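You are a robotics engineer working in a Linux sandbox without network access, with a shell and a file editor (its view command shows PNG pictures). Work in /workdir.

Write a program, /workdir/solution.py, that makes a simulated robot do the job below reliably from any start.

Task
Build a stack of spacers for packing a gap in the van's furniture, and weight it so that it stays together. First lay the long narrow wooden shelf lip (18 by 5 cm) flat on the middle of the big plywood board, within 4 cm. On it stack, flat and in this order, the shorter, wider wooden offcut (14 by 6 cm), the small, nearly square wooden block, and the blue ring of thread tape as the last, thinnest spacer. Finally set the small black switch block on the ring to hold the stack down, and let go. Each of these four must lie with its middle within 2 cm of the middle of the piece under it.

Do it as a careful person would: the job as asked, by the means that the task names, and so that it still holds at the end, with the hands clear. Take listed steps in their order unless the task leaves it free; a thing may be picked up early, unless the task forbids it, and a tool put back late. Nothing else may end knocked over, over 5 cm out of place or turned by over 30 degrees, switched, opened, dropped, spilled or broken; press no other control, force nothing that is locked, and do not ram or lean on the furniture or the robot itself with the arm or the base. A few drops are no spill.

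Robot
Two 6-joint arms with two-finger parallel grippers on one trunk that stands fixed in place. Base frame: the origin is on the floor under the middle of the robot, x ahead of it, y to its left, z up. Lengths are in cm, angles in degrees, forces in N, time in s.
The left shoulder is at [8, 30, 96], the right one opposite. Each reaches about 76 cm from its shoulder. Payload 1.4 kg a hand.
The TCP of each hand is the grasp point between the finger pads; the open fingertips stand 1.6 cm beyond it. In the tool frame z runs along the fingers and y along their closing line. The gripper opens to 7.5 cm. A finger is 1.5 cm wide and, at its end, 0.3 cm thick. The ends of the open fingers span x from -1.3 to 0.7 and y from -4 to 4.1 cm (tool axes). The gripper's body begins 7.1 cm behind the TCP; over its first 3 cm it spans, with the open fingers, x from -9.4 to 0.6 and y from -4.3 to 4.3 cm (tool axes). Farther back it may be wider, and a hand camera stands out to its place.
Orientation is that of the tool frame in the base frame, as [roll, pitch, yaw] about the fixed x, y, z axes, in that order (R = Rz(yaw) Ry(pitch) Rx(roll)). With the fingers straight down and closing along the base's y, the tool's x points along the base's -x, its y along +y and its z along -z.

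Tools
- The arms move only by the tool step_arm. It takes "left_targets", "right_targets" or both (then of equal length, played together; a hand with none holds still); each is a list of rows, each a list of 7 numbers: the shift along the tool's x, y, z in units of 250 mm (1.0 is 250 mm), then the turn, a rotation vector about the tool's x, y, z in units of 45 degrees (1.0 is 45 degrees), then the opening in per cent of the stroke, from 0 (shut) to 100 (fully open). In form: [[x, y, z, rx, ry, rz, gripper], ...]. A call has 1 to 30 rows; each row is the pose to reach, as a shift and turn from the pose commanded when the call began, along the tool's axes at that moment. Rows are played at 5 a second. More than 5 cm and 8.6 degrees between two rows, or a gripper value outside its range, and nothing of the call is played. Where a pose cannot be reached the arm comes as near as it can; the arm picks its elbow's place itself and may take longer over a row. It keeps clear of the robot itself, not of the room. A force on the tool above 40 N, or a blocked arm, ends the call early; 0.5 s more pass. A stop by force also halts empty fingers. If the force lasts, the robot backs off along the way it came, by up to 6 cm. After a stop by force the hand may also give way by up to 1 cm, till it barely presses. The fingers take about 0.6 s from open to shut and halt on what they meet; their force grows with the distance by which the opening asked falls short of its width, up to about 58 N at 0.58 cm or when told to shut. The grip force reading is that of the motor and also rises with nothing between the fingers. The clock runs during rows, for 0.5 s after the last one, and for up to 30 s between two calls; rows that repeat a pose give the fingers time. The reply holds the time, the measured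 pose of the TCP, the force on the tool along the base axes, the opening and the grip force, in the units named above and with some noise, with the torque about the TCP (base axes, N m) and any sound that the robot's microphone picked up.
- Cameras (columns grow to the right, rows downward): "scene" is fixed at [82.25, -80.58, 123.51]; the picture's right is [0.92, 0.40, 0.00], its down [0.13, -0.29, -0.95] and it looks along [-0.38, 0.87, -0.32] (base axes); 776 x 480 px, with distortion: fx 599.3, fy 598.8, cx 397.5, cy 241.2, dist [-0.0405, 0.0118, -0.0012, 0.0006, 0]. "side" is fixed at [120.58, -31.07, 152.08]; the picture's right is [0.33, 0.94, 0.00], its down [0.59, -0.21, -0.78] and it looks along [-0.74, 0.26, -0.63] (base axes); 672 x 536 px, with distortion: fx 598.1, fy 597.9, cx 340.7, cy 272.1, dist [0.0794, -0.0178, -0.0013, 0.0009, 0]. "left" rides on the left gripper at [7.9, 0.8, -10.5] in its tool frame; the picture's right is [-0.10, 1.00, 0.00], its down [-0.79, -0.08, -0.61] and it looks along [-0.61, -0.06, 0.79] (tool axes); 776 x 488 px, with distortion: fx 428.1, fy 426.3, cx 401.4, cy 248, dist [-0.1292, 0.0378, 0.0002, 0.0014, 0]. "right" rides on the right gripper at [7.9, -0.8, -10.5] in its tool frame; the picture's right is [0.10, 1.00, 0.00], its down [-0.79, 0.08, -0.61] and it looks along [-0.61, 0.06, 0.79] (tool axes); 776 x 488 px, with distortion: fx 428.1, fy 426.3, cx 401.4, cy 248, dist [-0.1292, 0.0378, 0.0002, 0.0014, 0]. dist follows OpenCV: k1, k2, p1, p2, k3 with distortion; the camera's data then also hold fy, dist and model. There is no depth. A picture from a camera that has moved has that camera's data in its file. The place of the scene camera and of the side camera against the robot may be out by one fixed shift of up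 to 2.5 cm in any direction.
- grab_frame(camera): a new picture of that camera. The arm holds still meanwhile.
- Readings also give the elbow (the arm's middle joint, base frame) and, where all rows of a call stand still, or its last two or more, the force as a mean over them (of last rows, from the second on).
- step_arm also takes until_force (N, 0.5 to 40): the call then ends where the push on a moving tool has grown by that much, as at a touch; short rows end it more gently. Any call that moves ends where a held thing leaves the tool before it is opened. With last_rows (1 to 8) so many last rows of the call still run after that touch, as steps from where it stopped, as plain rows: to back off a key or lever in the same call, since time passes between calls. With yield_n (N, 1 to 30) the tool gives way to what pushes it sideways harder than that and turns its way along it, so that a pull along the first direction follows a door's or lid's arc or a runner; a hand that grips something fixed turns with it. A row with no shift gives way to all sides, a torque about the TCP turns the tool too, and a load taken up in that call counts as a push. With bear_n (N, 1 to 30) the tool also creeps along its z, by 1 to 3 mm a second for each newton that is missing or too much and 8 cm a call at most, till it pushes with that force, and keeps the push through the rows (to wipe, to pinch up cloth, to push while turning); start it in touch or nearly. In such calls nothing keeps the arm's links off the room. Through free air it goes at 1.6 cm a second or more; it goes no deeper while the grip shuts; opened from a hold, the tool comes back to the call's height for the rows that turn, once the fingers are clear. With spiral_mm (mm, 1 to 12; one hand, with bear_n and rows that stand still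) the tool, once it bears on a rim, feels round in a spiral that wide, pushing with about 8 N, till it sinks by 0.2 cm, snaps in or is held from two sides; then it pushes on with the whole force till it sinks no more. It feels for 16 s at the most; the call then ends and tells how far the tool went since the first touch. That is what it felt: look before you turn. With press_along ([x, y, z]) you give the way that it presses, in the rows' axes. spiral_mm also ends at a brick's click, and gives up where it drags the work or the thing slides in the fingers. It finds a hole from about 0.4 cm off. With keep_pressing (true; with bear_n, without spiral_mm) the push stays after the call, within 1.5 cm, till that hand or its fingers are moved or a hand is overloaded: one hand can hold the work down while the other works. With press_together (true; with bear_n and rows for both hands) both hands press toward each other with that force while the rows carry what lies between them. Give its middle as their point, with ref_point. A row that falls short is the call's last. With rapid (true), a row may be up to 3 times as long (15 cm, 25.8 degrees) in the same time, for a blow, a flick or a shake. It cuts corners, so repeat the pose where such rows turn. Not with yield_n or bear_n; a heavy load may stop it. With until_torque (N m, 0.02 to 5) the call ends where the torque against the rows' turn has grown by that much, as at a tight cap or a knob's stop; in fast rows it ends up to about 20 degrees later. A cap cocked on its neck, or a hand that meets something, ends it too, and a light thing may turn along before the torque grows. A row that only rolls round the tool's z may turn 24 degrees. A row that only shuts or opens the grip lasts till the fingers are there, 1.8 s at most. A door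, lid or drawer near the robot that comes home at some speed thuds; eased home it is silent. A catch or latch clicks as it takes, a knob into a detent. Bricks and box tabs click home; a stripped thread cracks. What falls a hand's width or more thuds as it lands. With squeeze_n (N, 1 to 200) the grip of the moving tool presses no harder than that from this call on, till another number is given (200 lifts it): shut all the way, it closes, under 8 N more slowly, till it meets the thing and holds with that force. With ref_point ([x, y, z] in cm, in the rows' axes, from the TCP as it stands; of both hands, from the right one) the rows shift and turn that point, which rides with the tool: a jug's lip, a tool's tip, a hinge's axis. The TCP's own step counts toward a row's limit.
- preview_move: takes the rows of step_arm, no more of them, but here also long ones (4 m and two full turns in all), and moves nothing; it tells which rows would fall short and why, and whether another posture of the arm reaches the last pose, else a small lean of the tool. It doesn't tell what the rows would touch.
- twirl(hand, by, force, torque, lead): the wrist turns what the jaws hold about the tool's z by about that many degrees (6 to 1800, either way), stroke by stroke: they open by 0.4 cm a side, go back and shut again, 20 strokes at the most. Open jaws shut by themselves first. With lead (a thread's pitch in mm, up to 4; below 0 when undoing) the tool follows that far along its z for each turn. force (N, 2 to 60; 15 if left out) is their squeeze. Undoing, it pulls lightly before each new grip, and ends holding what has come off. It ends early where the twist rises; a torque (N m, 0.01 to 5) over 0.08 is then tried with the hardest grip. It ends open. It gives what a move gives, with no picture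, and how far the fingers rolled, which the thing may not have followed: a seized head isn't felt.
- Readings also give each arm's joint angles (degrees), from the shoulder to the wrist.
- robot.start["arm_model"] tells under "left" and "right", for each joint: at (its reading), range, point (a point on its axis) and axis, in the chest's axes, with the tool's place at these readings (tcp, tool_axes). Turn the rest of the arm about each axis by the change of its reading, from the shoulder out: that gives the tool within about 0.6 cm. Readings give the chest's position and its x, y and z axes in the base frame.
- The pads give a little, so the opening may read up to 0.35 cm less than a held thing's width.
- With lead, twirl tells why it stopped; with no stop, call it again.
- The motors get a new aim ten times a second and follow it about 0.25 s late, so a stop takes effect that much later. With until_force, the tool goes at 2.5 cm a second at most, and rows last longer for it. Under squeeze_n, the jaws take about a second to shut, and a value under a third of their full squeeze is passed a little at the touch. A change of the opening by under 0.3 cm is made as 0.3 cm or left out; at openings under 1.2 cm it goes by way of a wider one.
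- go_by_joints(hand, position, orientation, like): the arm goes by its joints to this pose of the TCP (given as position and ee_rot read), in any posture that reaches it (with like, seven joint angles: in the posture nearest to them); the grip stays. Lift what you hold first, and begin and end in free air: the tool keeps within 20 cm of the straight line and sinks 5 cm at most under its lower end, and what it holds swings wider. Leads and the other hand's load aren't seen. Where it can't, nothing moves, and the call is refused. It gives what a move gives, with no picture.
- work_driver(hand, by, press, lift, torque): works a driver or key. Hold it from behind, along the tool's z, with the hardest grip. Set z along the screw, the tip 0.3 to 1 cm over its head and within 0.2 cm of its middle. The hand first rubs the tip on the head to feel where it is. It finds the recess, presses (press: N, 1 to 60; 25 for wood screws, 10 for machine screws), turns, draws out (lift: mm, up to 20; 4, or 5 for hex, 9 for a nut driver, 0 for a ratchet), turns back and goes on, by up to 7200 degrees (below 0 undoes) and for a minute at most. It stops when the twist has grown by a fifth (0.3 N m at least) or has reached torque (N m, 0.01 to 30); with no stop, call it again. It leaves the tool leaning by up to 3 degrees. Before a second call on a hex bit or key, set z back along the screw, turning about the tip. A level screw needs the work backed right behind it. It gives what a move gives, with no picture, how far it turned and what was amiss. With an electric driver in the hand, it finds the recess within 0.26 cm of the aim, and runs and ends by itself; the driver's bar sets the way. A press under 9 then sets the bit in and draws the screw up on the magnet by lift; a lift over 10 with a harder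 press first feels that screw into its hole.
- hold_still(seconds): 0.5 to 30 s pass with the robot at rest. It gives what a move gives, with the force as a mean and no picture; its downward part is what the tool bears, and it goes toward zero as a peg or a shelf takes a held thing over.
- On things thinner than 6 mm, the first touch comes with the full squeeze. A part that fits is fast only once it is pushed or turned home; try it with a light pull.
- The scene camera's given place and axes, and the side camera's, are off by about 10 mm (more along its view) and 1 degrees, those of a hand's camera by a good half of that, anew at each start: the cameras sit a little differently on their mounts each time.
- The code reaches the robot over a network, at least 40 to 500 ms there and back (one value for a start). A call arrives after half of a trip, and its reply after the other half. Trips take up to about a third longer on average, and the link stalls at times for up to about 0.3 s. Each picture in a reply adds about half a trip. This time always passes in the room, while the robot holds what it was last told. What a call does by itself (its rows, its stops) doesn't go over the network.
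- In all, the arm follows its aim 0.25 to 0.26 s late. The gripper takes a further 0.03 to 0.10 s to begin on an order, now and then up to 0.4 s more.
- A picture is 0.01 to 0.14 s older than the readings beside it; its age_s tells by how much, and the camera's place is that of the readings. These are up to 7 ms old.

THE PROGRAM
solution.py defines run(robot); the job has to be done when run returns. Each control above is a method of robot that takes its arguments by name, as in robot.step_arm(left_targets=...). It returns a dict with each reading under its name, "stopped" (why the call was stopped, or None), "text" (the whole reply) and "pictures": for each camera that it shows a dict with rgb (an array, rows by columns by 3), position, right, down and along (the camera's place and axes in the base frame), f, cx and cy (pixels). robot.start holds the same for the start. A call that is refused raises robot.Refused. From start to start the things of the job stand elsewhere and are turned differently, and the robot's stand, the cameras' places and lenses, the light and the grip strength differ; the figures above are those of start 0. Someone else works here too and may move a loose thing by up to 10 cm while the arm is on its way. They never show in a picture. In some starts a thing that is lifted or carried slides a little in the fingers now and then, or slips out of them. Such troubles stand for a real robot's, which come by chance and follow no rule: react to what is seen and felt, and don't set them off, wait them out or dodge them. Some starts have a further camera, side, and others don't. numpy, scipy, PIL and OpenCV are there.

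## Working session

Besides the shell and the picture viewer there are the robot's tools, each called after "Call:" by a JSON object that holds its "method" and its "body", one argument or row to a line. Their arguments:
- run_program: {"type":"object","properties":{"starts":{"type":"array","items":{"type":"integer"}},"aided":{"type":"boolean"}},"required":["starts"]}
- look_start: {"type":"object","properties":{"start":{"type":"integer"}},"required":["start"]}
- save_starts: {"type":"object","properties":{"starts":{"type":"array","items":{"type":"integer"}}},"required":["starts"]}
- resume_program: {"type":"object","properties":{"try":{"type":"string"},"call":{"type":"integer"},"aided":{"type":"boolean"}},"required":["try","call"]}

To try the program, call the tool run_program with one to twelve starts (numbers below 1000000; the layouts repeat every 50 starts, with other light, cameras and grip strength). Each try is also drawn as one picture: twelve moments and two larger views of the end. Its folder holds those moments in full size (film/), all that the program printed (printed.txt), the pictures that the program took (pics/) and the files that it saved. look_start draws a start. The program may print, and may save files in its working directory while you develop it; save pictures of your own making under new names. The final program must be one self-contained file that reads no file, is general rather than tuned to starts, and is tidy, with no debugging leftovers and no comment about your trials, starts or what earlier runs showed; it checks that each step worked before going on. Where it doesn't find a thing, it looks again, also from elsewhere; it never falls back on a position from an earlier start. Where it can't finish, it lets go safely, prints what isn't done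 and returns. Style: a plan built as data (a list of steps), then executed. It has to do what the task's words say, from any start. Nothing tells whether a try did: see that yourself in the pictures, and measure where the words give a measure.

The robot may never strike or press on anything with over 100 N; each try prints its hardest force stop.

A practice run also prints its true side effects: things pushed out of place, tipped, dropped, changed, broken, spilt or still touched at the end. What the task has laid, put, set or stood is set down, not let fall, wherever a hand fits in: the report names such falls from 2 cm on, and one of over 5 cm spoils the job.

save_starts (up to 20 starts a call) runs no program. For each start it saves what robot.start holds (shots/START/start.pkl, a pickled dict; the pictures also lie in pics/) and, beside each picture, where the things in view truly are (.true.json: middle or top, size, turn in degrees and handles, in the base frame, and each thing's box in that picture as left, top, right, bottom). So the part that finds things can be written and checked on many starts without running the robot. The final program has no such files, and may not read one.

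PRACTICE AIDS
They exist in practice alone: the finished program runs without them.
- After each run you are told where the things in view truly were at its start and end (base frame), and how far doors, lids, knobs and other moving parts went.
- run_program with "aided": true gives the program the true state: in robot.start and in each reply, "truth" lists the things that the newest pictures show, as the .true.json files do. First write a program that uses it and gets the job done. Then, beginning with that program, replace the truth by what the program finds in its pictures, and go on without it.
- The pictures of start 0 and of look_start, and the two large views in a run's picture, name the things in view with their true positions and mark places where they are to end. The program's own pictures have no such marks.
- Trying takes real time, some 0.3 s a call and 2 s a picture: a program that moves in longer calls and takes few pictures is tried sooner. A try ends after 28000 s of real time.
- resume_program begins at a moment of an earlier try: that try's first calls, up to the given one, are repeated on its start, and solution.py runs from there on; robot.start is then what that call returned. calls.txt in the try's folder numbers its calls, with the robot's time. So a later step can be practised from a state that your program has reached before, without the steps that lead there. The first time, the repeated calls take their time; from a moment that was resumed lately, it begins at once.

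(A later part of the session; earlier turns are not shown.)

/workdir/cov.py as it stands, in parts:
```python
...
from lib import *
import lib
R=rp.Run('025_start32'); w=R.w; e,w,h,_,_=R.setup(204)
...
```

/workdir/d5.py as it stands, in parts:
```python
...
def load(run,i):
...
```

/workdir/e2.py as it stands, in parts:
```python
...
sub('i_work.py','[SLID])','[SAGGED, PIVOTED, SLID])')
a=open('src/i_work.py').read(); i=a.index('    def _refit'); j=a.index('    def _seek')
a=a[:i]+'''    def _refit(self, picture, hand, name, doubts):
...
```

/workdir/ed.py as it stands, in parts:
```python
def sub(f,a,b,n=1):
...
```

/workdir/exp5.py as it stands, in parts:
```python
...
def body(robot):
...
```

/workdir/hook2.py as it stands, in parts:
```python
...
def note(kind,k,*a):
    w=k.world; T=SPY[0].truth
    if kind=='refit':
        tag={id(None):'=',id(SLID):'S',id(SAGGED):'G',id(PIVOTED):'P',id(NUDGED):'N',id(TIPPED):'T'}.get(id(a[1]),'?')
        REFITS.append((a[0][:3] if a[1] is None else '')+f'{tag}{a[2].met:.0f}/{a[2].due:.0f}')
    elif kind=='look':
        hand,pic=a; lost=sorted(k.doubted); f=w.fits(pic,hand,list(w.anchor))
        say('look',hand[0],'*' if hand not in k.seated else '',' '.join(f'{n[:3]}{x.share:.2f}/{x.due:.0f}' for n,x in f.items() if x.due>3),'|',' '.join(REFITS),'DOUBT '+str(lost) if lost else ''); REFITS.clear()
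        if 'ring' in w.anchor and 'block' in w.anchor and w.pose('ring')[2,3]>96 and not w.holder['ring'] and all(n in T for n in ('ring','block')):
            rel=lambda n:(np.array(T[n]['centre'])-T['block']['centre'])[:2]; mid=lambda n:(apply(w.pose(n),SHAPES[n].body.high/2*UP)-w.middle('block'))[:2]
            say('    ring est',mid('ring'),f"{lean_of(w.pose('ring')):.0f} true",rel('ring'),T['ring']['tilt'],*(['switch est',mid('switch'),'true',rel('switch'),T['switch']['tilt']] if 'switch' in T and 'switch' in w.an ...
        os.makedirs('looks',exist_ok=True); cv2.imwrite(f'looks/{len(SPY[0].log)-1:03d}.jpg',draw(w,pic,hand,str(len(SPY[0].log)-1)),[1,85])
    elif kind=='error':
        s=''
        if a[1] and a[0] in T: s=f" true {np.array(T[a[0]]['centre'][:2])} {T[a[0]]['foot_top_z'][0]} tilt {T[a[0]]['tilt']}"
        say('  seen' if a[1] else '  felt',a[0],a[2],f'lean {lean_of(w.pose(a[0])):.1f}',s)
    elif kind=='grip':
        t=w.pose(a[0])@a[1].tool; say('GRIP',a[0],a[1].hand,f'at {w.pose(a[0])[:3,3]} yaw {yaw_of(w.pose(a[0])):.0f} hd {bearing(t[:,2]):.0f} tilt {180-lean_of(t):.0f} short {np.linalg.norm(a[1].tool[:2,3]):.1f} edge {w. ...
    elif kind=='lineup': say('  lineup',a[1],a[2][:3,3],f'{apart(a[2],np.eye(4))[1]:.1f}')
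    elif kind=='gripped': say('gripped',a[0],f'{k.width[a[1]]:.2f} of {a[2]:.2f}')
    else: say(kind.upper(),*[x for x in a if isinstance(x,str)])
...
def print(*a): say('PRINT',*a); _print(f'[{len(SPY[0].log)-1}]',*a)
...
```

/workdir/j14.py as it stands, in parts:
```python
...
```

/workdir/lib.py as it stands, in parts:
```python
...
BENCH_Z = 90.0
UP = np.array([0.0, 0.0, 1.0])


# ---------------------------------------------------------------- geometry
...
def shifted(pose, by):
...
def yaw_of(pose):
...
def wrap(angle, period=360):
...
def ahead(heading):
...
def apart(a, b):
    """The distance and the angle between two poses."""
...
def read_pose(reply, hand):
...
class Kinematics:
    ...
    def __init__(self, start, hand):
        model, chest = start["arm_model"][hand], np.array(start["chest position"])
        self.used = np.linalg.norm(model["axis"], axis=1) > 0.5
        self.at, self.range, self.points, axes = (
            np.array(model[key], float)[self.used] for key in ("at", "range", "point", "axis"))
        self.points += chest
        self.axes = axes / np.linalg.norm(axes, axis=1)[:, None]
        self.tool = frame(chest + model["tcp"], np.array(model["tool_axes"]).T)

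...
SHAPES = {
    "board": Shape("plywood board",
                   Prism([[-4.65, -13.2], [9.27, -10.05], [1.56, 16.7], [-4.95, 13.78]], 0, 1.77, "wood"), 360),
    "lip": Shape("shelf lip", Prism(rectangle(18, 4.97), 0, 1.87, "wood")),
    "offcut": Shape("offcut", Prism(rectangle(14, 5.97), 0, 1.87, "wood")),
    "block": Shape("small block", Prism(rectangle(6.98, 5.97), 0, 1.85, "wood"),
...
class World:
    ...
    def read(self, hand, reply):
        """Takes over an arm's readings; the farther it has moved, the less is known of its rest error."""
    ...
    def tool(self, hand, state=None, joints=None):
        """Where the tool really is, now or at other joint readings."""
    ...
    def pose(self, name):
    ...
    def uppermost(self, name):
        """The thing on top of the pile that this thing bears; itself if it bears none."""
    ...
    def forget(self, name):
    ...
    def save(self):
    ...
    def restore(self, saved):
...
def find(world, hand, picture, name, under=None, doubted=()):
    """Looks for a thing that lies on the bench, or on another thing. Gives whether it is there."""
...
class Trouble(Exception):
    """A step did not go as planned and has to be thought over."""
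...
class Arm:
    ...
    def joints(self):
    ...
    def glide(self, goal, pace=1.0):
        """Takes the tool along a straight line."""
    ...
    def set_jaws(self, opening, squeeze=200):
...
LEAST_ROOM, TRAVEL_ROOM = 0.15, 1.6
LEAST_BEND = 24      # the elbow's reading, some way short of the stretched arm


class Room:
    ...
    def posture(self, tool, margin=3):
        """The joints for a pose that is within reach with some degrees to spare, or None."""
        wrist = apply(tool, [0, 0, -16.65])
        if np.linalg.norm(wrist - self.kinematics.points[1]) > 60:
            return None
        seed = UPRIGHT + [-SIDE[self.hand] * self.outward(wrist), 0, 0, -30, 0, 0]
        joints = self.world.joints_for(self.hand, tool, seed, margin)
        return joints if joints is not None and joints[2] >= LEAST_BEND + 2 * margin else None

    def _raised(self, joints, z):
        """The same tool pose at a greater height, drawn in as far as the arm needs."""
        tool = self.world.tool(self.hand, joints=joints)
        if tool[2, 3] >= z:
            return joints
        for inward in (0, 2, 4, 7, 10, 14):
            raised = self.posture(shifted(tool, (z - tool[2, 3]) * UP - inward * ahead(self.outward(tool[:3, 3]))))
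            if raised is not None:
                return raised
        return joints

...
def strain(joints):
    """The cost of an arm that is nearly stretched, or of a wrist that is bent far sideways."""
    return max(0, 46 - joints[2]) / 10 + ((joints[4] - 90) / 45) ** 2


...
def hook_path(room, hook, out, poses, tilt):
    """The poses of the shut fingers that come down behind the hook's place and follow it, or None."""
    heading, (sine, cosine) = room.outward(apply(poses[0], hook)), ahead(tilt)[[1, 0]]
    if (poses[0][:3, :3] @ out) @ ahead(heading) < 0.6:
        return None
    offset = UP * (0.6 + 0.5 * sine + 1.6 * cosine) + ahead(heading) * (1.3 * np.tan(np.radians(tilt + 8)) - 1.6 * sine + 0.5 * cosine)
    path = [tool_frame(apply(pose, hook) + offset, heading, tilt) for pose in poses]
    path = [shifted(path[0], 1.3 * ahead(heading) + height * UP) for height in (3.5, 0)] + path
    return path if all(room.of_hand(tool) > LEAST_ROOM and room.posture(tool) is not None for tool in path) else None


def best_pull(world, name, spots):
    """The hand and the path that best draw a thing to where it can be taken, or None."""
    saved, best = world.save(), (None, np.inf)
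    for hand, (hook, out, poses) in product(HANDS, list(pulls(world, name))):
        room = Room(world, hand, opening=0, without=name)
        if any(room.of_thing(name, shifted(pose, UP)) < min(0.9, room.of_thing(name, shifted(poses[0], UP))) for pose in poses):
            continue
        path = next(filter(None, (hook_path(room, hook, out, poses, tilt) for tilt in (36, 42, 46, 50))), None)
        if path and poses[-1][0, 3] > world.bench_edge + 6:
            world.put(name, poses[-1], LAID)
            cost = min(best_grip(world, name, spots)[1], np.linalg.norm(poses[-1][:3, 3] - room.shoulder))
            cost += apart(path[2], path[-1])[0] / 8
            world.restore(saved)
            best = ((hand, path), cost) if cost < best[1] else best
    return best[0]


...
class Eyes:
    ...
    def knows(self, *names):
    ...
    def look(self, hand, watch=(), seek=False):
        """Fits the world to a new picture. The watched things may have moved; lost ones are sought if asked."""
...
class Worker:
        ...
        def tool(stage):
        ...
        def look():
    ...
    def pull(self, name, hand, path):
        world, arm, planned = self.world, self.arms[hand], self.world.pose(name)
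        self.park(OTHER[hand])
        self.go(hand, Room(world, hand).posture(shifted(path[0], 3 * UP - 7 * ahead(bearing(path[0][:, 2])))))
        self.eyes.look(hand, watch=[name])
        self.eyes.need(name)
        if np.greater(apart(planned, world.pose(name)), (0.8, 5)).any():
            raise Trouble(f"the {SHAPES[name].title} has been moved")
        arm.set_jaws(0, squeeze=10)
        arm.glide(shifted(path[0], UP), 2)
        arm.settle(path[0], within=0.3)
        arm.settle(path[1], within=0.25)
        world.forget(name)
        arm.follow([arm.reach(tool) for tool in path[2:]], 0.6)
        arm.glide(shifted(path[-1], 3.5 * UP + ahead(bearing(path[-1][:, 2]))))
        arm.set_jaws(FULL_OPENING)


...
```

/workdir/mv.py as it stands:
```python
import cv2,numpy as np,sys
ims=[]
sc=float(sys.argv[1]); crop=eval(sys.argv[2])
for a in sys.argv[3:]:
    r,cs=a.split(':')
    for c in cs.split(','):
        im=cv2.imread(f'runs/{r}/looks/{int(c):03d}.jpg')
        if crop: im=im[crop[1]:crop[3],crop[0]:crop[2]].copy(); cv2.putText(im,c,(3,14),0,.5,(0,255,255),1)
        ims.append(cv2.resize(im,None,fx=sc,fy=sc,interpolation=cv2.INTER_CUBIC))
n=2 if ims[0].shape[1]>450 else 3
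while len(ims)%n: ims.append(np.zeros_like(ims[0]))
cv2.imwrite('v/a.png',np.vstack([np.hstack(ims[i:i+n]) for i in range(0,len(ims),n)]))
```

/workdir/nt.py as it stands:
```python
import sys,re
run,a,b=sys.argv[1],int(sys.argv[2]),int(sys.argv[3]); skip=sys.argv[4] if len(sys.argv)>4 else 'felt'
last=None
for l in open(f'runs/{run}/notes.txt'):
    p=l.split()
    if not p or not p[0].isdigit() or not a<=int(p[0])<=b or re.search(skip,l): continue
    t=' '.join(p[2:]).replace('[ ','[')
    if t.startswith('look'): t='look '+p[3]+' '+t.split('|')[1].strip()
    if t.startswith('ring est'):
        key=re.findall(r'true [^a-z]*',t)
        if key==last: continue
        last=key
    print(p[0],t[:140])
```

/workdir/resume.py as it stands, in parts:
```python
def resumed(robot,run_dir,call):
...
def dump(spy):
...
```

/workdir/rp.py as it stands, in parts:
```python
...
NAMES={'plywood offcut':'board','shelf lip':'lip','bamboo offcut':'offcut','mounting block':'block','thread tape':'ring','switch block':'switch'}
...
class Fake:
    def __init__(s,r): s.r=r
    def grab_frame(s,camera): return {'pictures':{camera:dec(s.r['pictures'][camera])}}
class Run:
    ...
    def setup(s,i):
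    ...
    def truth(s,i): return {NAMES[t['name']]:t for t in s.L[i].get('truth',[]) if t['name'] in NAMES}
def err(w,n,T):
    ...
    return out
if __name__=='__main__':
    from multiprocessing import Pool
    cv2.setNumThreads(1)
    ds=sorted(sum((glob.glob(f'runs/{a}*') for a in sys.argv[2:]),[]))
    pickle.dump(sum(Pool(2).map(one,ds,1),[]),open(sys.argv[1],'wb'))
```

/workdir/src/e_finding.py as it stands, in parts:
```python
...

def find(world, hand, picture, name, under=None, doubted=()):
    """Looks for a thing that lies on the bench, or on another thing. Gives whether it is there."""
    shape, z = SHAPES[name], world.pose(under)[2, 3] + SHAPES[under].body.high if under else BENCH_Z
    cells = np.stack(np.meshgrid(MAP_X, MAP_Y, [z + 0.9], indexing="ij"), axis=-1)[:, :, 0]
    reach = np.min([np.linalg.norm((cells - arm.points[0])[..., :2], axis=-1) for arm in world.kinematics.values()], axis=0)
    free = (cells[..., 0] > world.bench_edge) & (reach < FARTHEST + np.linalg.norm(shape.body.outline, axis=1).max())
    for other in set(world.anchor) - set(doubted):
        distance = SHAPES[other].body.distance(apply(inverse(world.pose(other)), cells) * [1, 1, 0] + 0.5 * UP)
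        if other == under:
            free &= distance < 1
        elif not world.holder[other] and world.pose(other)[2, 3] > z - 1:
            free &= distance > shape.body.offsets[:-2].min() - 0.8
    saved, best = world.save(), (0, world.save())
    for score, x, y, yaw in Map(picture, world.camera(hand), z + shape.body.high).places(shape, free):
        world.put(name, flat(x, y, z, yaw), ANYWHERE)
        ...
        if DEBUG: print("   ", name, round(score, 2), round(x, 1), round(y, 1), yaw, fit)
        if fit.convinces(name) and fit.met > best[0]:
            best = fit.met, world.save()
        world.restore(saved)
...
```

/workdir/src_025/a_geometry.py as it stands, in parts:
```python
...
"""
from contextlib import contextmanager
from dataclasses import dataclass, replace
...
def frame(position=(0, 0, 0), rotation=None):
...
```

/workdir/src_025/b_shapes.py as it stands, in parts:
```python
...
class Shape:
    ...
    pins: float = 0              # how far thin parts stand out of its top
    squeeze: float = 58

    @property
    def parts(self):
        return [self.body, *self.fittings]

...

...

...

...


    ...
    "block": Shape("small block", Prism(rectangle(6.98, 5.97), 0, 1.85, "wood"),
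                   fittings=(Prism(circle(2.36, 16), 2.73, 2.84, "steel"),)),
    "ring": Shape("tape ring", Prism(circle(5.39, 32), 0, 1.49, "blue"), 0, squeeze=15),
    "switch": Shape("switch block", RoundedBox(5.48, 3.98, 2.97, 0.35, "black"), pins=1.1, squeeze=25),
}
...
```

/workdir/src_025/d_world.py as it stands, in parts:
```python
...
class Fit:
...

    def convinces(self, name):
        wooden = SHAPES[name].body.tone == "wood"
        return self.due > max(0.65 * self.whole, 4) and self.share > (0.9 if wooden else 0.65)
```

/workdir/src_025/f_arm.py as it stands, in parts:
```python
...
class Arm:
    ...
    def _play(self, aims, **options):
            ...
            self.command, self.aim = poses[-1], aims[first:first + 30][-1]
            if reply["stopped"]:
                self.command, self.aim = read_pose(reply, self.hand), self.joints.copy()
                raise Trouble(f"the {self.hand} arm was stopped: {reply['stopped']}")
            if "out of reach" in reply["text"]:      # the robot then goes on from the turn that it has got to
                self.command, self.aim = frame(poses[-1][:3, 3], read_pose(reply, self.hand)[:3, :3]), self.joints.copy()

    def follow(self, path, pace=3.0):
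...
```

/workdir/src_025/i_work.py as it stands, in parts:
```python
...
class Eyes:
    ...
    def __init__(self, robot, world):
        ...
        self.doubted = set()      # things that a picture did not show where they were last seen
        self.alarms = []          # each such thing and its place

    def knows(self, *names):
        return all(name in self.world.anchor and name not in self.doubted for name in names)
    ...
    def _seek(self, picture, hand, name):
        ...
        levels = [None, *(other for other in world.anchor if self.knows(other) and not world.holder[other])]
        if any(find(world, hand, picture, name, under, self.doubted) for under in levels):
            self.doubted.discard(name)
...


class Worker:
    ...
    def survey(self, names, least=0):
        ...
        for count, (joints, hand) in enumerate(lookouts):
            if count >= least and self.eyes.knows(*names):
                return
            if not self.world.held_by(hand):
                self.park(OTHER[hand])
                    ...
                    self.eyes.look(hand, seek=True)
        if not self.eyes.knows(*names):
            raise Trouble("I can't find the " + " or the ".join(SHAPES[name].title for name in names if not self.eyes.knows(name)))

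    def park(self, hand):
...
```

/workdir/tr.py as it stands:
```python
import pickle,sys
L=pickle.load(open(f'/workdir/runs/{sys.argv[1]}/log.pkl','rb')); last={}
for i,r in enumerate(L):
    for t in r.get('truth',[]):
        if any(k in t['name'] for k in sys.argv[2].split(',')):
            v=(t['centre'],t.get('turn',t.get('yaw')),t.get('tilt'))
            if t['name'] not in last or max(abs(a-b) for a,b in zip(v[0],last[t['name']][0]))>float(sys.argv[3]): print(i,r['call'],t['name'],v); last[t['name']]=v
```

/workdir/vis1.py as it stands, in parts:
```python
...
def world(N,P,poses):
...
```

View /workdir/v/a.png

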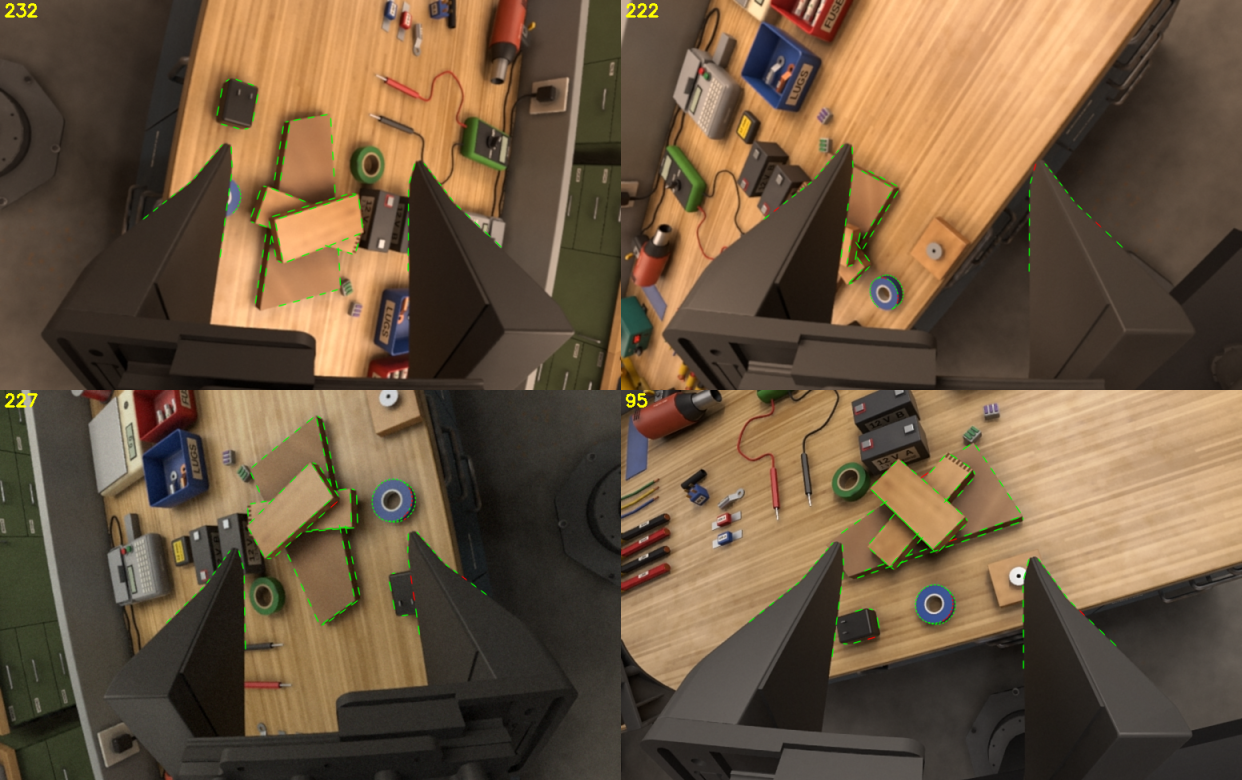

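```bash
cd /workdir && cat > roc.py <<'E'
import rp,sys,glob,pickle,lib
from rp import *
def one(d):
    R=Run(d); out=[]; n_seek=0
    for i,r in enumerate(R.L):
        if r['call']!='grab_frame': continue
        e,w,h,watch,seek=R.setup(i); T=R.truth(i)
        if not seek: continue
        n_seek+=1
        if n_seek>8: break
        last={}; lib.note=lambda kind,k,*a:last.update(pic=a[1]) if kind=='look' else None
        e.look(h,seek=True); pic=last['pic']; base=w.save(); AT={}
        for x in R.L[:i+1]: AT.update({NAMES[t['name']]:t for t in x.get('truth',[]) if t['name'] in NAMES})
        for n in SHAPES:
            if n in w.anchor and (w.holder[n] or w.uppermost(n)!=n): continue
            orig=w.observe
            def spy(p,hh,names,**k):
                f=orig(p,hh,names,**k); er=err(w,n,AT); z=w.pose(n)[2,3]
                dy=abs(wrap(yaw_of(w.pose(n))-AT[n]['turn'],180)) if n in AT and 'turn' in AT[n] and n not in('ring','board') else 0
                out.append((d[6:].replace('_start','.')+f':{i}',n,er,z-(AT[n]['foot_top_z'][0] if n in AT else z),dy,*vars(f[n]).values())); return f
            w.observe=spy; w.forget(n); b2=w.save()
            for under in [None,*(o for o in w.anchor if e.knows(o) and not w.holder[o])]:
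                find(w,h,pic,n,under,e.doubted); w.restore(b2)
            del w.observe; w.restore(base)
    return out
if __name__=='__main__':
    from multiprocessing import Pool
    cv2.setNumThreads(1)
    ds=sorted(sum((glob.glob(f'runs/{a}*') for a in sys.argv[1:]),[]))
    pickle.dump(sum(Pool(2).map(one,ds,1),[]),open('roc.pkl','wb'))
E
python3 -c "
import pickle;L=pickle.load(open('runs/025_start32/log.pkl','rb'));print(L[0]['truth'][0])"; sed -i "s/AT\[n\]\['turn'\]/AT[n][[k for k in AT[n] if 'turn' in k or 'yaw' in k][0]]/; s/ and 'turn' in AT\[n\]//" roc.py; time OMP_NUM_THREADS=1 timeout 570 python3 roc.py 025
```

```text
{'name': 'shelf lip', 'centre': [50.9, 23.0, 90.9], 'size': [18.0, 5.0, 1.9], 'yaw': 72.0, 'tilt': 0, 'foot_top_z': [90.0, 91.9]}
real	4m52.266s
user	8m39.698s
sys	0m0.740s
```

```bash
cd /workdir && cat > roc2.py <<'E'
import pickle,numpy as np
O=pickle.load(open('roc.pkl','rb'))
for n in ('board','lip','offcut','block','ring','switch'):
    R=[o for o in O if o[1]==n and o[2] is not None and o[6]>max(0.65*o[5],4)]
    good=[o for o in R if o[2]<(3 if n=='board' else 1.6) and abs(o[3])<0.5 and o[4]<12]; bad=[o for o in R if o not in good]
    best={}
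    for o in good: best[o[0]]=max(best.get(o[0],0),o[7]/o[6])
    print(n,len(best),'true',np.percentile(list(best.values()),[0,3,10,25,50]).round(2),'false',len(bad),[(o[0],round(o[7]/o[6],2),round(o[6]),round(o[2],1),round(o[3],1),int(o[4])) for o in sorted(bad,key=lambda o:-o[7]/o[6])[:7]])
E
python3 roc2.py | sed 's/np.float64//g'
```

```text
board 23 true [0.78 0.92 0.99 1.   1.  ] false 337 [('25.26:14', 0.8, 38, 4.3, (0.0), 0), ('25.29:14', 0.8, 42, 3.6, (0.0), 0), ('25.26:14', 0.75, 38, 3.5, (-0.0), 0), ('25.34:9', 0.74, 36, 3.5, (0.0), 0), ('25.26:9', 0.72, 43, 5.0, (-0.0), 0), ('25.20:14', 0.7, 25, 30.1, (1.9), 0), ('25.26:38', 0.7, 43, 3.3, (0.0), 0)]
lip 18 true [0.77 0.78 0.81 0.95 1.  ] false 414 [('25.20:9', 0.99, 28, 4.3, (0.0), 3), ('25.31:14', 0.83, 23, 38.5, (1.5), 27), ('25.26:14', 0.8, 20, 56.0, (1.9), 54), ('25.31:9', 0.8, 28, 3.9, (0.0), 0), ('25.33:9', 0.77, 23, 37.8, (1.5), 48), ('25.31:32', 0.77, 18, 65.6, (1.9), 38), ('25.31:141', 0.76, 32, 18.8, (1.2), 35)]
offcut 19 true [0.9  0.94 0.99 1.   1.  ] false 469 [('25.26:9', 1.0, 20, 2.0, (0.0), 1), ('25.26:38', 0.89, 19, 57.5, (1.9), 45), ('25.34:107', 0.89, 11, 4.6, (-1.9), 1), ('25.34:95', 0.88, 12, 4.6, (-1.9), 1), ('25.34:117', 0.86, 16, 9.9, (-1.9), 16), ('25.21:15', 0.85, 24, 52.7, (1.9), 20), ('25.31:9', 0.84, 29, 67.9, (1.9), 62)]
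block 14 true [0.93 0.94 0.94 0.97 1.  ] false 431 [('25.34:9', 0.76, 17, 43.4, (-0.0), 2), ('25.20:9', 0.76, 19, 6.1, (-0.0), 88), ('25.34:89', 0.76, 17, 42.9, (-0.0), 0), ('25.21:15', 0.76, 20, 37.3, (1.9), 70), ('25.34:101', 0.75, 17, 42.9, (-0.0), 0), ('25.20:9', 0.73, 19, 6.3, (-0.0), 88), ('25.32:22', 0.73, 18, 24.3, (3.0), 89)]
ring 31 true [0.49 0.56 0.67 0.82 0.86] false 1 [('25.20:9', 0.68, 8, 5.2, (-0.0), 0)]
switch 18 true [0.51 0.6  0.73 1.   1.  ] false 3 [('25.34:101', 0.6, 7, 0.5, (0.0), 62), ('25.20:9', 0.57, 7, 4.4, (0.0), 7), ('25.33:14', 0.51, 6, 1.2, (0.0), 54)]
```

```bash
cd /workdir && python3 - <<'E'
from ed import sub
sub('src/d_world.py','''    def convinces(self, name):
        wooden = SHAPES[name].body.tone == "wood"
        return self.due > max(0.65 * self.whole, 4) and self.share > (0.9 if wooden else 0.65)
''','''    def convinces(self, name, leniency=0.0):
        return self.due > max(0.65 * self.whole, 4) and self.share > SHAPES[name].sure - leniency
''')
sub('src/b_shapes.py','''    squeeze: float = 58

''','''    squeeze: float = 58
    sure: float = 0.9            # the share of its edges that a picture must show to count as a find

''')
sub('src/b_shapes.py','''2.73, 2.84, "steel"),)),''','''2.73, 2.84, "steel"),), sure=0.83),''')
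sub('src/b_shapes.py','''0, squeeze=15),''','''0, squeeze=15, sure=0.65),''')
sub('src/b_shapes.py','''pins=1.1, squeeze=25),''','''pins=1.1, squeeze=25, sure=0.65),''')
sub('src/e_finding.py','''def find(world, hand, picture, name, under=None, doubted=()):''','''def find(world, hand, picture, name, under, doubted, leniency=0.0):''')
sub('src/e_finding.py','''fit.convinces(name) and''','''fit.convinces(name, leniency) and''')
sub('src/i_work.py','''under, self.doubted) for under in levels)''','''under, self.doubted, self.leniency) for under in levels)''')
sub('src/i_work.py','''        self.alarms = []          # each such thing and its place
''','''        self.alarms = []          # each such thing and its place
        self.leniency = 0.0       # how much poorer a find may be, once a whole search has failed
''')
sub('src/i_work.py','''            if count >= least and self.eyes.knows(*names):
                return
''','''            if count >= least and self.eyes.knows(*names):
                break
''')
sub('src/i_work.py','''        if not self.eyes.knows(*names):
            raise Trouble("I can't find the " + " or the ".join(SHAPES[name].title for name in names if not self.eyes.knows(name)))
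''','''        missing = [SHAPES[name].title for name in names if not self.eyes.knows(name)]
        self.eyes.leniency = 0.1 if missing else 0.0
        if missing:
            raise Trouble("I can't find the " + " or the ".join(missing))
''')
E
./build.sh; cat plan1.py | head -70
```

```text
from dev import *
def setup(s):
    w=World(start_of(s)); T=layout(s)
    for n in T: w.put(n,T[n],LAID)
    w.bench_edge=T['ring'][0,3]-6.5
    return w,T
def describe(w,n,g):
    t=w.pose(n)@g.tool; return f"{g.hand[0]} hd{bearing(t[:,2]):4.0f} t{180-lean_of(t):.0f} s{np.linalg.norm(g.tool[:2,3]):.0f}"
if __name__=='__main__':
  for s in map(int,sys.argv[1:]):
    w,T=setup(s); under='board'; line=f"{s:2d} x0 {T['ring'][0,3]:.0f},{T['ring'][1,3]:2.0f}"; t0=time.time()
    for n in ('lip','offcut','block','ring','switch'):
        spots=spots_on(w,under,next(p.slack for p in PLAN if p.piece==n)); g=best_grip(w,n,spots)[0]
        if g is None:
            p=best_pull(w,n,spots); line+=' PULL '+(f'{p[0][0]} {p[1][2][:2,3]}>{p[1][-1][:2,3]} t{180-lean_of(p[1][0]):.0f}' if p else 'none')
        if g is None:
            line+=f' | {n} NONE'; w.put(n,flat(*spots[-1].point,-40),LAID)
        else:
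            goal,c=best_goal(w,n,g.hand,g.tool,spots); j=Room(w,g.hand).posture(goal@g.tool)
            line+=f" | {describe(w,n,g)}>{bearing((goal@g.tool)[:,2]):3.0f} J{j[2]:.0f}"+(f' n{np.linalg.norm(goal[:3,3]-w.middle(under)):.0f}' if n=='lip' else '')
            if n in('ring','switch'):
                j0=w.joints[g.hand]; w.joints[g.hand]=j; v=side_view(w,OTHER[g.hand],goal[:3,3]); w.joints[g.hand]=j0; line+=' W'+(f'{bearing(w.tool(OTHER[g.hand],joints=v)[:,2]):.0f}' if v is not None else 'NONE')
            w.put(n,goal,LAID)
        under=n
    print(line,f'{time.time()-t0:.0f}s',flush=True)
```

```bash
cd /workdir && sed -i 's/^import lib$/import lib,os/' plan2.py; F="0 6 7 8 10 12 20 26 29 35 36 11 13 15 17 28 31"; for B in 24 32; do echo B $B; B=$B OMP_NUM_THREADS=1 python3 plan2.py $F 2>&1 | tail -20; done
```

```text
B 24
 0 |l46 106>48 n2.2 |r49 96>50 |r49 108>47 |r52 102>46 |r55 66>48 5s
 6 |PULL t42 34 |l39 64>41 n2.2 |r49 106>53 |l52 61>49 |l55 106>51 |l58 119>48 9s
 7 |PULL t42 31 |l43 74>51 n2.2 |r46 93>47 |r55 110>53 |r55 98>42 |r58 49>46 8s
 8 |r49 49>80 n2.2 |r49 114>50 |r49 108>47 |r52 102>46 |r55 66>48 5s
10 |l39 59>41 n2.2 |r49 98>52 |l52 61>50 |l55 106>51 |l58 119>48 6s
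12 |l39 77>41 n2.2 |r49 103>52 |l52 61>49 |l55 105>51 |l58 118>48 6s
20 |PULL t42 36 |l43 55>51 n2.2 |r49 100>45 |r55 110>53 |r55 98>42 |r58 49>46 8s
26 |PULL t42 47 |l39 72>41 n2.2 |r49 107>52 |l52 61>49 |l55 106>51 |l58 119>48 10s
29 |l46 103>49 n2.2 |r49 110>50 |r49 108>47 |r52 101>46 |r55 66>48 4s
35 |l46 116>49 n2.2 |r49 99>50 |r49 108>47 |r52 101>46 |r55 66>48 5s
36 |l52 114>53 n2.2 |r49 119>52 |l52 61>49 |l55 105>51 |l58 118>47 5s
11 |PULL t36 56 |l43 85>47 n1.7 |r46 101>49 |r46 80>45 |r52 106>53 |r52 54>46 10s
13 |PULL t36 61 |l43 98>47 n1.7 |r46 103>49 |r46 80>45 |r52 106>53 |r52 54>46 10s
15 |PULL t36 74 |l43 86>46 n0.0 |r43 105>58 |r43 95>52 |r46 109>50 |l52 126>49 5s
17 |PULL t36 57 |l43 84>47 n1.7 |r46 115>49 |r46 80>45 |r52 106>53 |r52 54>46 10s
28 |PULL t42 41 |l43 77>47 n1.7 |r46 112>49 |r46 80>45 |r52 106>53 |r52 54>46 9s
31 |PULL t36 64 |l49 109>43 n1.7 |r46 106>49 |r46 80>45 |r52 106>53 |r52 54>46 11s
B 32
 0 |l46 106>48 n2.2 |r49 96>50 |r49 108>47 |r52 102>46 |r55 66>48 5s
 6 |PULL t46 49 |l39 64>41 n2.2 |r49 106>53 |l52 61>49 |l55 106>51 |l58 119>48 8s
 7 |PULL t46 47 |l43 74>51 n2.2 |r46 93>47 |r55 110>53 |r55 98>42 |r58 49>46 7s
 8 |r49 49>80 n2.2 |r49 114>50 |r49 108>47 |r52 102>46 |r55 66>48 5s
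10 |l39 59>41 n2.2 |r49 98>52 |l52 61>50 |l55 106>51 |l58 119>48 5s
12 |l39 77>41 n2.2 |r49 103>52 |l52 61>49 |l55 105>51 |l58 118>48 6s
20 |PULL t46 50 |l43 55>51 n2.2 |r49 100>45 |r55 110>53 |r55 98>42 |r58 49>46 7s
26 |PULL t42 47 |l39 72>41 n2.2 |r49 107>52 |l52 61>49 |l55 106>51 |l58 119>48 9s
29 |l46 103>49 n2.2 |r49 110>50 |r49 108>47 |r52 101>46 |r55 66>48 4s
35 |l46 116>49 n2.2 |r49 99>50 |r49 108>47 |r52 101>46 |r55 66>48 5s
36 |l52 114>53 n2.2 |r49 119>52 |l52 61>49 |l55 105>51 |l58 118>47 5s
11 |PULL t36 56 |l43 85>47 n1.7 |r46 101>49 |r46 80>45 |r52 106>53 |r52 54>46 10s
13 |PULL t36 61 |l43 98>47 n1.7 |r46 103>49 |r46 80>45 |r52 106>53 |r52 54>46 10s
15 |PULL t36 74 |l43 86>46 n0.0 |r43 105>58 |r43 95>52 |r46 109>50 |l52 126>49 4s
17 |PULL t36 57 |l43 84>47 n1.7 |r46 115>49 |r46 80>45 |r52 106>53 |r52 54>46 10s
28 |PULL t42 41 |l43 77>47 n1.7 |r46 112>49 |r46 80>45 |r52 106>53 |r52 54>46 8s
31 |PULL t36 64 |l49 109>43 n1.7 |r46 106>49 |r46 80>45 |r52 106>53 |r52 54>46 11s
```

```bash
cd /workdir && python3 - <<'E'
from ed import sub
sub('src/a_geometry.py','''        self.points += chest
''','''        self.range[ELBOW, 0] = LEAST_BEND
        self.points += chest
''')
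sub('src/a_geometry.py','''UP = np.array([0.0, 0.0, 1.0])
''','''UP = np.array([0.0, 0.0, 1.0])
ELBOW, LEAST_BEND, EASY_BEND = 2, 30, 46     # the joint and its readings; a stretched arm swings
''')
sub('src/g_room.py','''LEAST_BEND = 24      # the elbow's reading, some way short of the stretched arm
''','')
sub('src/g_room.py','joints[2] >= LEAST_BEND + 2 * margin','joints[ELBOW] >= LEAST_BEND + 2.5 * margin')
sub('src/g_room.py','''            if raised is not None:
''','''            if raised is not None and raised[ELBOW] > EASY_BEND - 3:
''')
sub('src/h_plan.py','max(0, 46 - joints[2])','max(0, EASY_BEND - joints[ELBOW])')
sub('src/h_plan.py','for height in (3.5, 0)]','for height in (4, 0)]')
sub('src/h_plan.py','''        path = next(filter(None, (hook_path(room, hook, out, poses, tilt) for tilt in HOOK_TILTS)), None)
''','''        paths = filter(None, (hook_path(room, hook, out, poses, tilt) for tilt in HOOK_TILTS))
        path = min(paths, key=lambda path: max(0, EASY_BEND - room.posture(path[0])[ELBOW]), default=None)
''')
sub('src/h_plan.py','''            cost += apart(path[2], path[-1])[0] / 8
''','''            cost += apart(path[2], path[-1])[0] / 8 + strain(room.posture(path[0]))
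''')
sub('src/i_work.py','''        arm.glide(shifted(path[0], UP), 2)
''','''        arm.glide(path[0], 2)
''')
sub('src/i_work.py','shifted(path[0], 3 * UP - 7 * ahead','shifted(path[0], 2.5 * UP - 7 * ahead')
E
cat > exp12.py <<'E'
def run(robot):
    spy,k,w=resumed(robot,'025_start20',41); a=k.arms['left']
    def show(tag): _print(tag,f'{spy.time:.0f}s',(a.aim-a.joints).round(1),a.joints.round(1))
    a.set_jaws(7.5); show('before')
    r=spy.hold_still(seconds=1.0); w.read('left',r)
    r2=spy.go_by_joints(hand='left',position=r['left_position'],orientation=r['left_ee_rot'],like=r['left_joint angles'])
    _print(r['left_position'],r['left_ee_rot'],'->',r2['left_position'],r2['left_ee_rot'],r2['stopped'],r2['text'][-300:])
    a.command,a.aim=read_pose(r,'left'),a.joints.copy(); w.read('left',r2); show('synced')
    a.lag={1:a.FRICTION.copy(),-1:-a.FRICTION}
    for d in (3*UP,-3*UP,-3*ahead(0),3*ahead(0),3*UP,-3*UP):
        a.glide(shifted(w.tool('left'),d)); show(str(d))
    dump(spy)
E
./build.sh; cat lib.py hook2.py resume.py exp12.py > solution.py
```

```text
(no output)
```

Call:
{"method": "resume_program", "body": {
  "try": "025_start20",
  "call": 41
}}

```text
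start 20: the program ran to its end; ended at 146 s after 9 calls; force stops 4, the hardest at 40 N; side effects: none; picture: runs/026_start20/film.png
truly, at the start (base frame, cm): shelf lip middle [63.8, 29.1, 90.9], turned -76.0 degrees; plywood offcut middle [65.7, -1.8, 90.9], turned 42.0 degrees; bamboo offcut middle [60.0, -28.2, 90.9], turned 180.0 degrees; mounting block middle [53.0, -12.0, 90.9], turned 90.0 degrees; thread tape middle [53.0, 0.0, 90.8], turned 90.0 degrees; switch block middle [53.0, 12.0, 91.5], turned 90.0 degrees; first pronged nut middle [53.0, -12.0, 92.5], slid to 0.0 (shut 0.0, open 0.8); strip fuse middle [77.0, 37.0, 90.6], turned -93.0 degrees; relays drawer middle [68.5, -9.3, 74.8], slid to 0.0 (shut 0.0, open 36.8); wire connector middle [77.0, -12.0, 90.8], turned -60.0 degrees; pliers drawer middle [68.8, -57.8, 76.5], slid to 0.0 (shut 0.0, open 36.8); strip fuse middle [81.0, 37.0, 90.6], turned -93.0 degrees; insulating tape middle [77.0, 9.0, 90.9], turned -90.0 degrees; wire connector middle [80.0, -16.0, 90.8], turned -100.0 degrees; main bench second door middle [51.9, 39.2, 48.4], turned to 0.0 degrees (shut 0.0, open 105.0); test probe middle [81.5, 24.5, 90.5], turned 180.0 degrees
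truly, at the end (base frame, cm): shelf lip middle [63.8, 29.1, 90.9], turned -76.0 degrees; plywood offcut middle [65.7, -1.8, 90.9], turned 42.0 degrees; bamboo offcut middle [60.0, -28.2, 90.9], turned 180.0 degrees; mounting block middle [53.0, -12.0, 90.9], turned 90.0 degrees; thread tape middle [53.0, 0.0, 90.8], turned 90.0 degrees; switch block middle [53.0, 12.0, 91.5], turned 90.0 degrees; strip fuse middle [77.0, 37.0, 90.6], turned -93.0 degrees; strip fuse middle [81.0, 37.0, 90.6], turned -93.0 degrees; cable lug middle [85.0, 34.9, 90.7], turned -75.0 degrees; test probe middle [81.5, 24.5, 90.5], turned 180.0 degrees; relay middle [89.0, 43.0, 91.8], turned -70.0 degrees; test probe middle [81.5, 17.5, 90.5], turned -180.0 degrees; first pronged nut middle [53.0, -12.0, 92.5], slid to 0.0 (shut 0.0, open 0.8); insulating tape middle [77.0, 9.0, 90.9], turned -90.0 degrees; battery lead middle [76.5, 65.1, 90.9], turned -90.0 degrees; battery lead middle [80.5, 65.1, 90.9], turned -90.0 degrees
truly, parts that move: first pronged nut slides from 0 (shut) to 8 (open) mm: 0 at the start, 0 to 0 on the way, 0 at the end; relays drawer slides from 0 (shut) to 368 (open) mm: 0 at the start, 0 to 0 on the way, 0 at the end; pliers drawer slides from 0 (shut) to 368 (open) mm: 0 at the start, 0 to 0 on the way, 0 at the end; main bench second door turns from 0 (shut) to 105 (open) degrees: 0 at the start, 0 to 0 on the way, 0 at the end
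before 126s [-0.2  4.6 -1.7  3.7  0.1  0.1] [-8.3 27.9 66.6 36.6 86.7 -1.5]
[59.98, 37.06, 104.24] [-178.4, 48.9, -173.9] -> [60.01, 37.03, 104.26] [-178.3, 49.0, -173.9] None ue: [0.04, -0.01, 0.0]
right_opening: 7.5
right_grip_force: 0.0
right_joint angles: [-10.6, 8.1, 0.0, 79.3, 78.0, 87.0, -10.7]
right_elbow: [11.6, -31.11, 122.11]
chest position: [0.01, -0.01, 95.99]
chest axes: [[1.0, 0.0, 0.0], [0.0, 1.0, 0.0], [0.0, 0.0, 1.0]]
stops so far: 4, the hardest at 40 N
synced 129s [-0.   0.  -0.   0.1  0.1 -0. ] [-8.3 27.9 66.7 36.5 86.6 -1.5]
[0. 0. 3.] 132s [ 0.   0.5 -0.2  0.3  0.1  0. ] [-8.4 29.9 56.6 44.7 86.6 -1.5]
[-0. -0. -3.] 135s [ 0.  -0.9  0.2 -0.3  0.2  0. ] [-8.4 28.2 66.8 36.5 86.5 -1.5]
[-3. -0. -0.] 138s [-0.3 -0.8  0.4 -0.5 -0.4 -0.5] [-8.9 20.9 77.6 33.3 86.4 -1.6]
[3. 0. 0.] 140s [ 0.2  0.5 -0.1  0.1  0.2  0.3] [-8.3 28.4 66.5 36.9 86.7 -1.3]
[0. 0. 3.] 143s [ 0.2  0.6 -0.3  0.2  0.3  0.3] [-8.3 30.2 56.7 45.1 86.6 -1.3]
[-0. -0. -3.] 146s [ 0.1 -1.1  0.6 -0.7  0.2  0.2] [-8.3 28.8 66.3 37.3 86.7 -1.3]
```

```bash
cd /workdir && python3 - <<'E'
from ed import sub
sub('src/f_arm.py','''            if reply["stopped"]:
                self.command, self.aim = read_pose(reply, self.hand), self.joints.copy()
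                raise Trouble(f"the {self.hand} arm was stopped: {reply['stopped']}")
            if "out of reach" in reply["text"]:      # the robot then goes on from the turn that it has got to
                self.command, self.aim = frame(poses[-1][:3, 3], read_pose(reply, self.hand)[:3, :3]), self.joints.copy()
''','''            if reply["stopped"] or "out of reach" in reply["text"]:
                self._come_to_rest()
                raise Trouble(f"the {self.hand} arm was stopped: {reply['stopped'] or 'out of reach'}")

    def _come_to_rest(self):
        """Makes the pose in which the arm rests its command, so that the next rows count from a known pose."""
        hand, reply = self.hand, self.robot.hold_still(seconds=1.0)
        with suppress(self.robot.Refused):
            self.robot.go_by_joints(hand=hand, position=reply[hand + "_position"], orientation=reply[hand + "_ee_rot"],
                                    like=reply[hand + "_joint angles"])
        self.world.read(hand, reply)
        self.command, self.aim = read_pose(reply, hand), self.joints.copy()
''')
sub('src/a_geometry.py','import contextmanager','import contextmanager, suppress')
E
grep -c "out of reach" /dev/null; python3 - <<'E'
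import pickle,glob
for d in sorted(glob.glob('/workdir/runs/02[0-5]*')):
    L=pickle.load(open(d+'/log.pkl','rb'))
    x=[(i,[l for l in r['text'].split('\n') if 'out of reach' in l][0][:150]) for i,r in enumerate(L) if 'out of reach' in r.get('text','')]
    if x: print(d[-12:],x[:3],len(x))
E
python3 nt.py 025_start31 78 160 'felt' | cut -c1-130
```

```text
0
s/020_start6 [(318, "left hand out of reach, approached as far as the arm can: row 1 (row 1: the arm can't take that pose from this posture; short by 0.0 cm and 4.0 degree")] 1
/021_start12 [(175, "left hand out of reach, approached as far as the arm can: row 1 (row 1: the arm can't take that pose from this posture; short by 0.0 cm and 4.0 degree")] 1
79 look r off=46/62 N49/56
79 lineup 0 [-0.92 0.5 -1.08] 3.6
82 look r off=29/44 N25/42
82 lineup 3.2 [0.88 0.01 0.24] 1.7
86 look r off=32/45 N26/42
86 lineup 3.2 [0.3 -0.15 0.03] 0.7
90 look r off=45/62 N44/60
90 lineup 0 [-1.64 0.07 -0.13] 3.4
94 look r off=41/62 N45/62
94 lineup 0 [-1.73 -0.08 -0.12] 3.9
98 look r off=43/62 N46/62
98 lineup 0 [-1.75 -0.04 -0.11] 3.9
102 look r off=43/62 N46/62
102 lineup 0 [-1.84 -0.08 -0.02] 4.1
107 look r off=41/62 N45/62
107 lineup 0 [-1.74 -0.1 -0.16] 4.1
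112 look r off=40/62 N42/62
112 lineup 0 [-2.03 -0.18 0.15] 4.5
117 look r off=43/62 N41/62
117 lineup 0 [-1.98 -0.08 0.22] 4.1
122 look r off=43/61 N44/60
122 lineup 0 [-1.44 -0.08 -0.28] 3.0
127 look r off=35/61 N48/61
127 lineup 0 [-1.72 -0.4 0.3 ] 3.6
132 PRINT Trouble: the fingers don't get round the offcut
133 GRIP offcut right at [55.33 -33.94 90. ] yaw -1 hd -1 tilt 39 short 3.8 edge 42.0
136 look r off=12/32 N16/31 DOUBT ['offcut']
136 PRINT Trouble: the offcut is no longer where it was
141 look l off=4/20 N4/20 DOUBT ['offcut']
147 look r off=7/25 N9/25
147 GRIP offcut right at [45.73 -27.42 90. ] yaw 176 hd -4 tilt 46 short 0.5 edge 42.0
150 look r off=37/37
150 lineup 7.5 [0.45 -0.05 0.06] 0.9
153 look r off=45/45
153 lineup 3.2 [0.26 -0.08 0. ] 0.5
156 look r off=44/44
156 lineup 0 [0.4 -0.15 0.09] 0.5
159 look r off=43/46
159 lineup 0 [0.12 -0.09 0.05] 0.2
```

```bash
cd /workdir && python3 nt.py 025_start31 66 79 'felt' | cut -c1-130; python3 tr.py 025_start31 offcut 0.25 | cut -c1-120 | head -12;  OMP_NUM_THREADS=1 python3 j14.py 025_start31 right 68 92 offcut 2>&1 | cut -c1-150; OMP_NUM_THREADS=1 python3 mv.py 0.62 None 025_start31:73,76,79,82,90,94
```

```text
67 look r off=27/38 N28/38
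67 lineup 7.5 [0.2 0.18 0.37] 0.9
70 look r off=33/47 N28/39
70 lineup 3.2 [-0.19 0.03 -0.05] 0.3
73 look r off=48/62 N44/55
73 lineup 0 [-1.62 -0.03 -0.33] 2.9
76 look r off=49/62 N48/55
76 lineup 0 [-1.65 -0.02 -0.33] 3.2
79 look r off=46/62 N49/56
79 lineup 0 [-0.92 0.5 -1.08] 3.6
0 start plywood offcut ([60.7, -1.8, 90.9], 42.0, 0)
0 start bamboo offcut ([54.4, -33.6, 90.9], 180.0, 0)
65 step_arm bamboo offcut ([50.8, -28.3, 90.9], 180.0, 0)
116 step_arm bamboo offcut ([50.5, -28.3, 90.9], 179.0, 0)
118 step_arm bamboo offcut ([49.7, -28.1, 90.9], 178.0, 0)
128 step_arm bamboo offcut ([49.2, -28.0, 90.9], 178.0, 0)
133 step_arm bamboo offcut ([45.8, -27.5, 90.9], 176.0, 0)
162 step_arm bamboo offcut ([44.8, -27.6, 91.6], 176.0, 2)
163 step_arm bamboo offcut ([41.2, -27.5, 94.3], 177.0, 3)
165 step_arm bamboo offcut ([40.9, -27.5, 96.4], 177.0, 4)
166 step_arm bamboo offcut ([59.3, -2.0, 95.5], -140.0, 2)
167 step_arm bamboo offcut ([59.3, -1.7, 95.7], -139.0, 2)
68 172.0s 10 [ 51.8 -33.8  95.1] F [-1.5 -0.4  1. ] j [ -6.4  10.8 110.5  10.7  84.7  -2.5] aim-j [ 0.   0.5 -0.4 -0.  -0.2 -0.4] true [60.7, -1.8, 90
69 173.3s 2 [ 51.7 -33.9  95. ] F [-1.6  0.1 -0.1] j [ -6.6  10.9 110.4  10.9  84.6  -2.7] aim-j [-0.1  0.5 -0.3  0.3 -0.1 -0.2] true [60.7, -1.8, 90.
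70 pic right [ 38.7 -34.6  96.1] true [60.7, -1.8, 90.9] t0
71 177.2s 10 [ 54.7 -34.1  94. ] F [-4.4  0.8  2.6] j [ -6.3  16.4 107.6   5.4  84.9  -2.4] aim-j [0.1 1.3 0.  1.6 0.3 0.1] true [60.7, -1.8, 90.9] t0
72 178.7s 3 [ 54.7 -34.1  93.9] F [-1.4  0.6  3.2] j [ -6.3  16.4 107.7   5.4  84.9  -2.4] aim-j [0.2 1.5 0.7 2.  0.3 0.1] true [60.7, -1.8, 90.9] t0
73 pic right [ 41.6 -34.7  94.5] true [60.7, -1.8, 90.9] t0
74 181.1s 3 [ 54.7 -34.   93.9] F [-1.6 -0.6  4.4] j [ -6.2  16.4 107.6   5.4  84.7  -2.5] aim-j [ 0.1  1.6  1.1  2.3  0.5 -0.4] true [60.7, -1.8, 90.
75 182.7s 3 [ 54.7 -34.1  93.9] F [-0.3  0.2  4.1] j [ -6.4  16.5 107.8   5.   84.7  -2.5] aim-j [-0.1  1.7  1.1  3.   0.5 -0.5] true [60.7, -1.8, 90.
76 pic right [ 41.7 -34.8  94.4] true [60.7, -1.8, 90.9] t0
77 185.1s 3 [ 54.8 -34.   93.9] F [-0.3 -0.3  3.3] j [ -6.4  16.5 108.    4.6  84.5  -2.5] aim-j [-0.1  2.   1.   3.7  0.8 -0.5] true [60.7, -1.8, 90.
78 186.7s 3 [ 54.8 -34.2  93.9] F [-0.4  0.1  5.6] j [ -6.5  16.5 108.    4.6  84.5  -2.5] aim-j [-0.   2.1  1.   3.8  0.9 -0.5] true [60.7, -1.8, 90.
79 pic right [ 41.7 -34.8  94.3] true [60.7, -1.8, 90.9] t0
80 189.5s 5 [ 52.2 -34.6  94.1] F [3.8 0.  0.3] j [ -7.2  13.2 109.   11.3  85.1  -2.8] aim-j [-0.2 -0.4  0.   1.6  0.5 -0.4] true [60.7, -1.8, 90.9] 
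81 190.8s 2 [ 52.2 -34.5  94. ] F [-4.   0.9  0.4] j [ -7.3  13.8 108.   12.4  84.7  -2.7] aim-j [-0.1  1.1 -0.4  0.5 -0.   0.2] true [60.7, -1.8, 90.
82 pic right [ 39.2 -35.1  95.6] true [60.7, -1.8, 90.9] t0
83 193.1s 2 [ 52.5 -34.6  94.5] F [ 2.8 -0.4 -1.3] j [ -7.1  13.5 107.8  12.   85.1  -2.6] aim-j [ 0.1 -0.8 -0.4 -0.3  0.3  0.1] true [60.7, -1.8, 90.
84 194.4s 2 [ 52.5 -34.5  94.6] F [-0.4 -0.1 -4. ] j [ -7.   13.3 107.7  12.   85.   -2.6] aim-j [-0.  -0.7 -0.3 -0.5 -0.3  0.1] true [60.7, -1.8, 90.
85 195.7s 2 [ 52.5 -34.7  94.6] F [-1.2  0.6 -2.2] j [ -7.2  13.3 107.7  12.   85.   -2.7] aim-j [-0.1 -0.7 -0.3 -0.6 -0.4  0.2] true [60.7, -1.8, 90.
86 pic right [ 39.5 -35.1  96. ] true [60.7, -1.8, 90.9] t0
87 199.5s 10 [ 56.1 -34.6  93.9] F [-3.8  0.9  3.2] j [ -6.7  19.3 104.    5.9  84.8  -2.1] aim-j [-0.   1.6  0.5  2.  -0.2 -0.1] true [60.7, -1.8, 90
88 201.0s 3 [ 56.  -34.6  93.9] F [ 0.3 -0.3  5.4] j [ -6.7  19.3 104.1   5.8  84.9  -2.1] aim-j [-0.   1.7  1.6  3.9  0.7 -0.7] true [60.7, -1.8, 90.
89 202.5s 3 [ 56.1 -34.6  93.8] F [-0.1 -1.   5.2] j [ -6.7  19.3 104.1   5.9  84.9  -2.1] aim-j [-0.   1.7  1.8  3.9  0.7 -0.7] true [60.7, -1.8, 90.
90 pic right [ 43.  -35.1  94.4] true [60.7, -1.8, 90.9] t0
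91 204.9s 3 [ 56.1 -34.7  93.8] F [-5.6  0.8  3.8] j [ -6.9  19.3 104.4   5.2  84.9  -2.2] aim-j [-0.1  2.1  1.3  4.9  0.8 -1. ] true [60.7, -1.8, 90.
92 206.5s 3 [ 56.1 -34.7  93.8] F [-2.3  0.7  4.4] j [ -6.8  19.3 104.4   5.2  84.9  -2.4] aim-j [ 0.1  2.2  1.4  4.9  0.9 -0.9] true [60.7, -1.8, 90.
```

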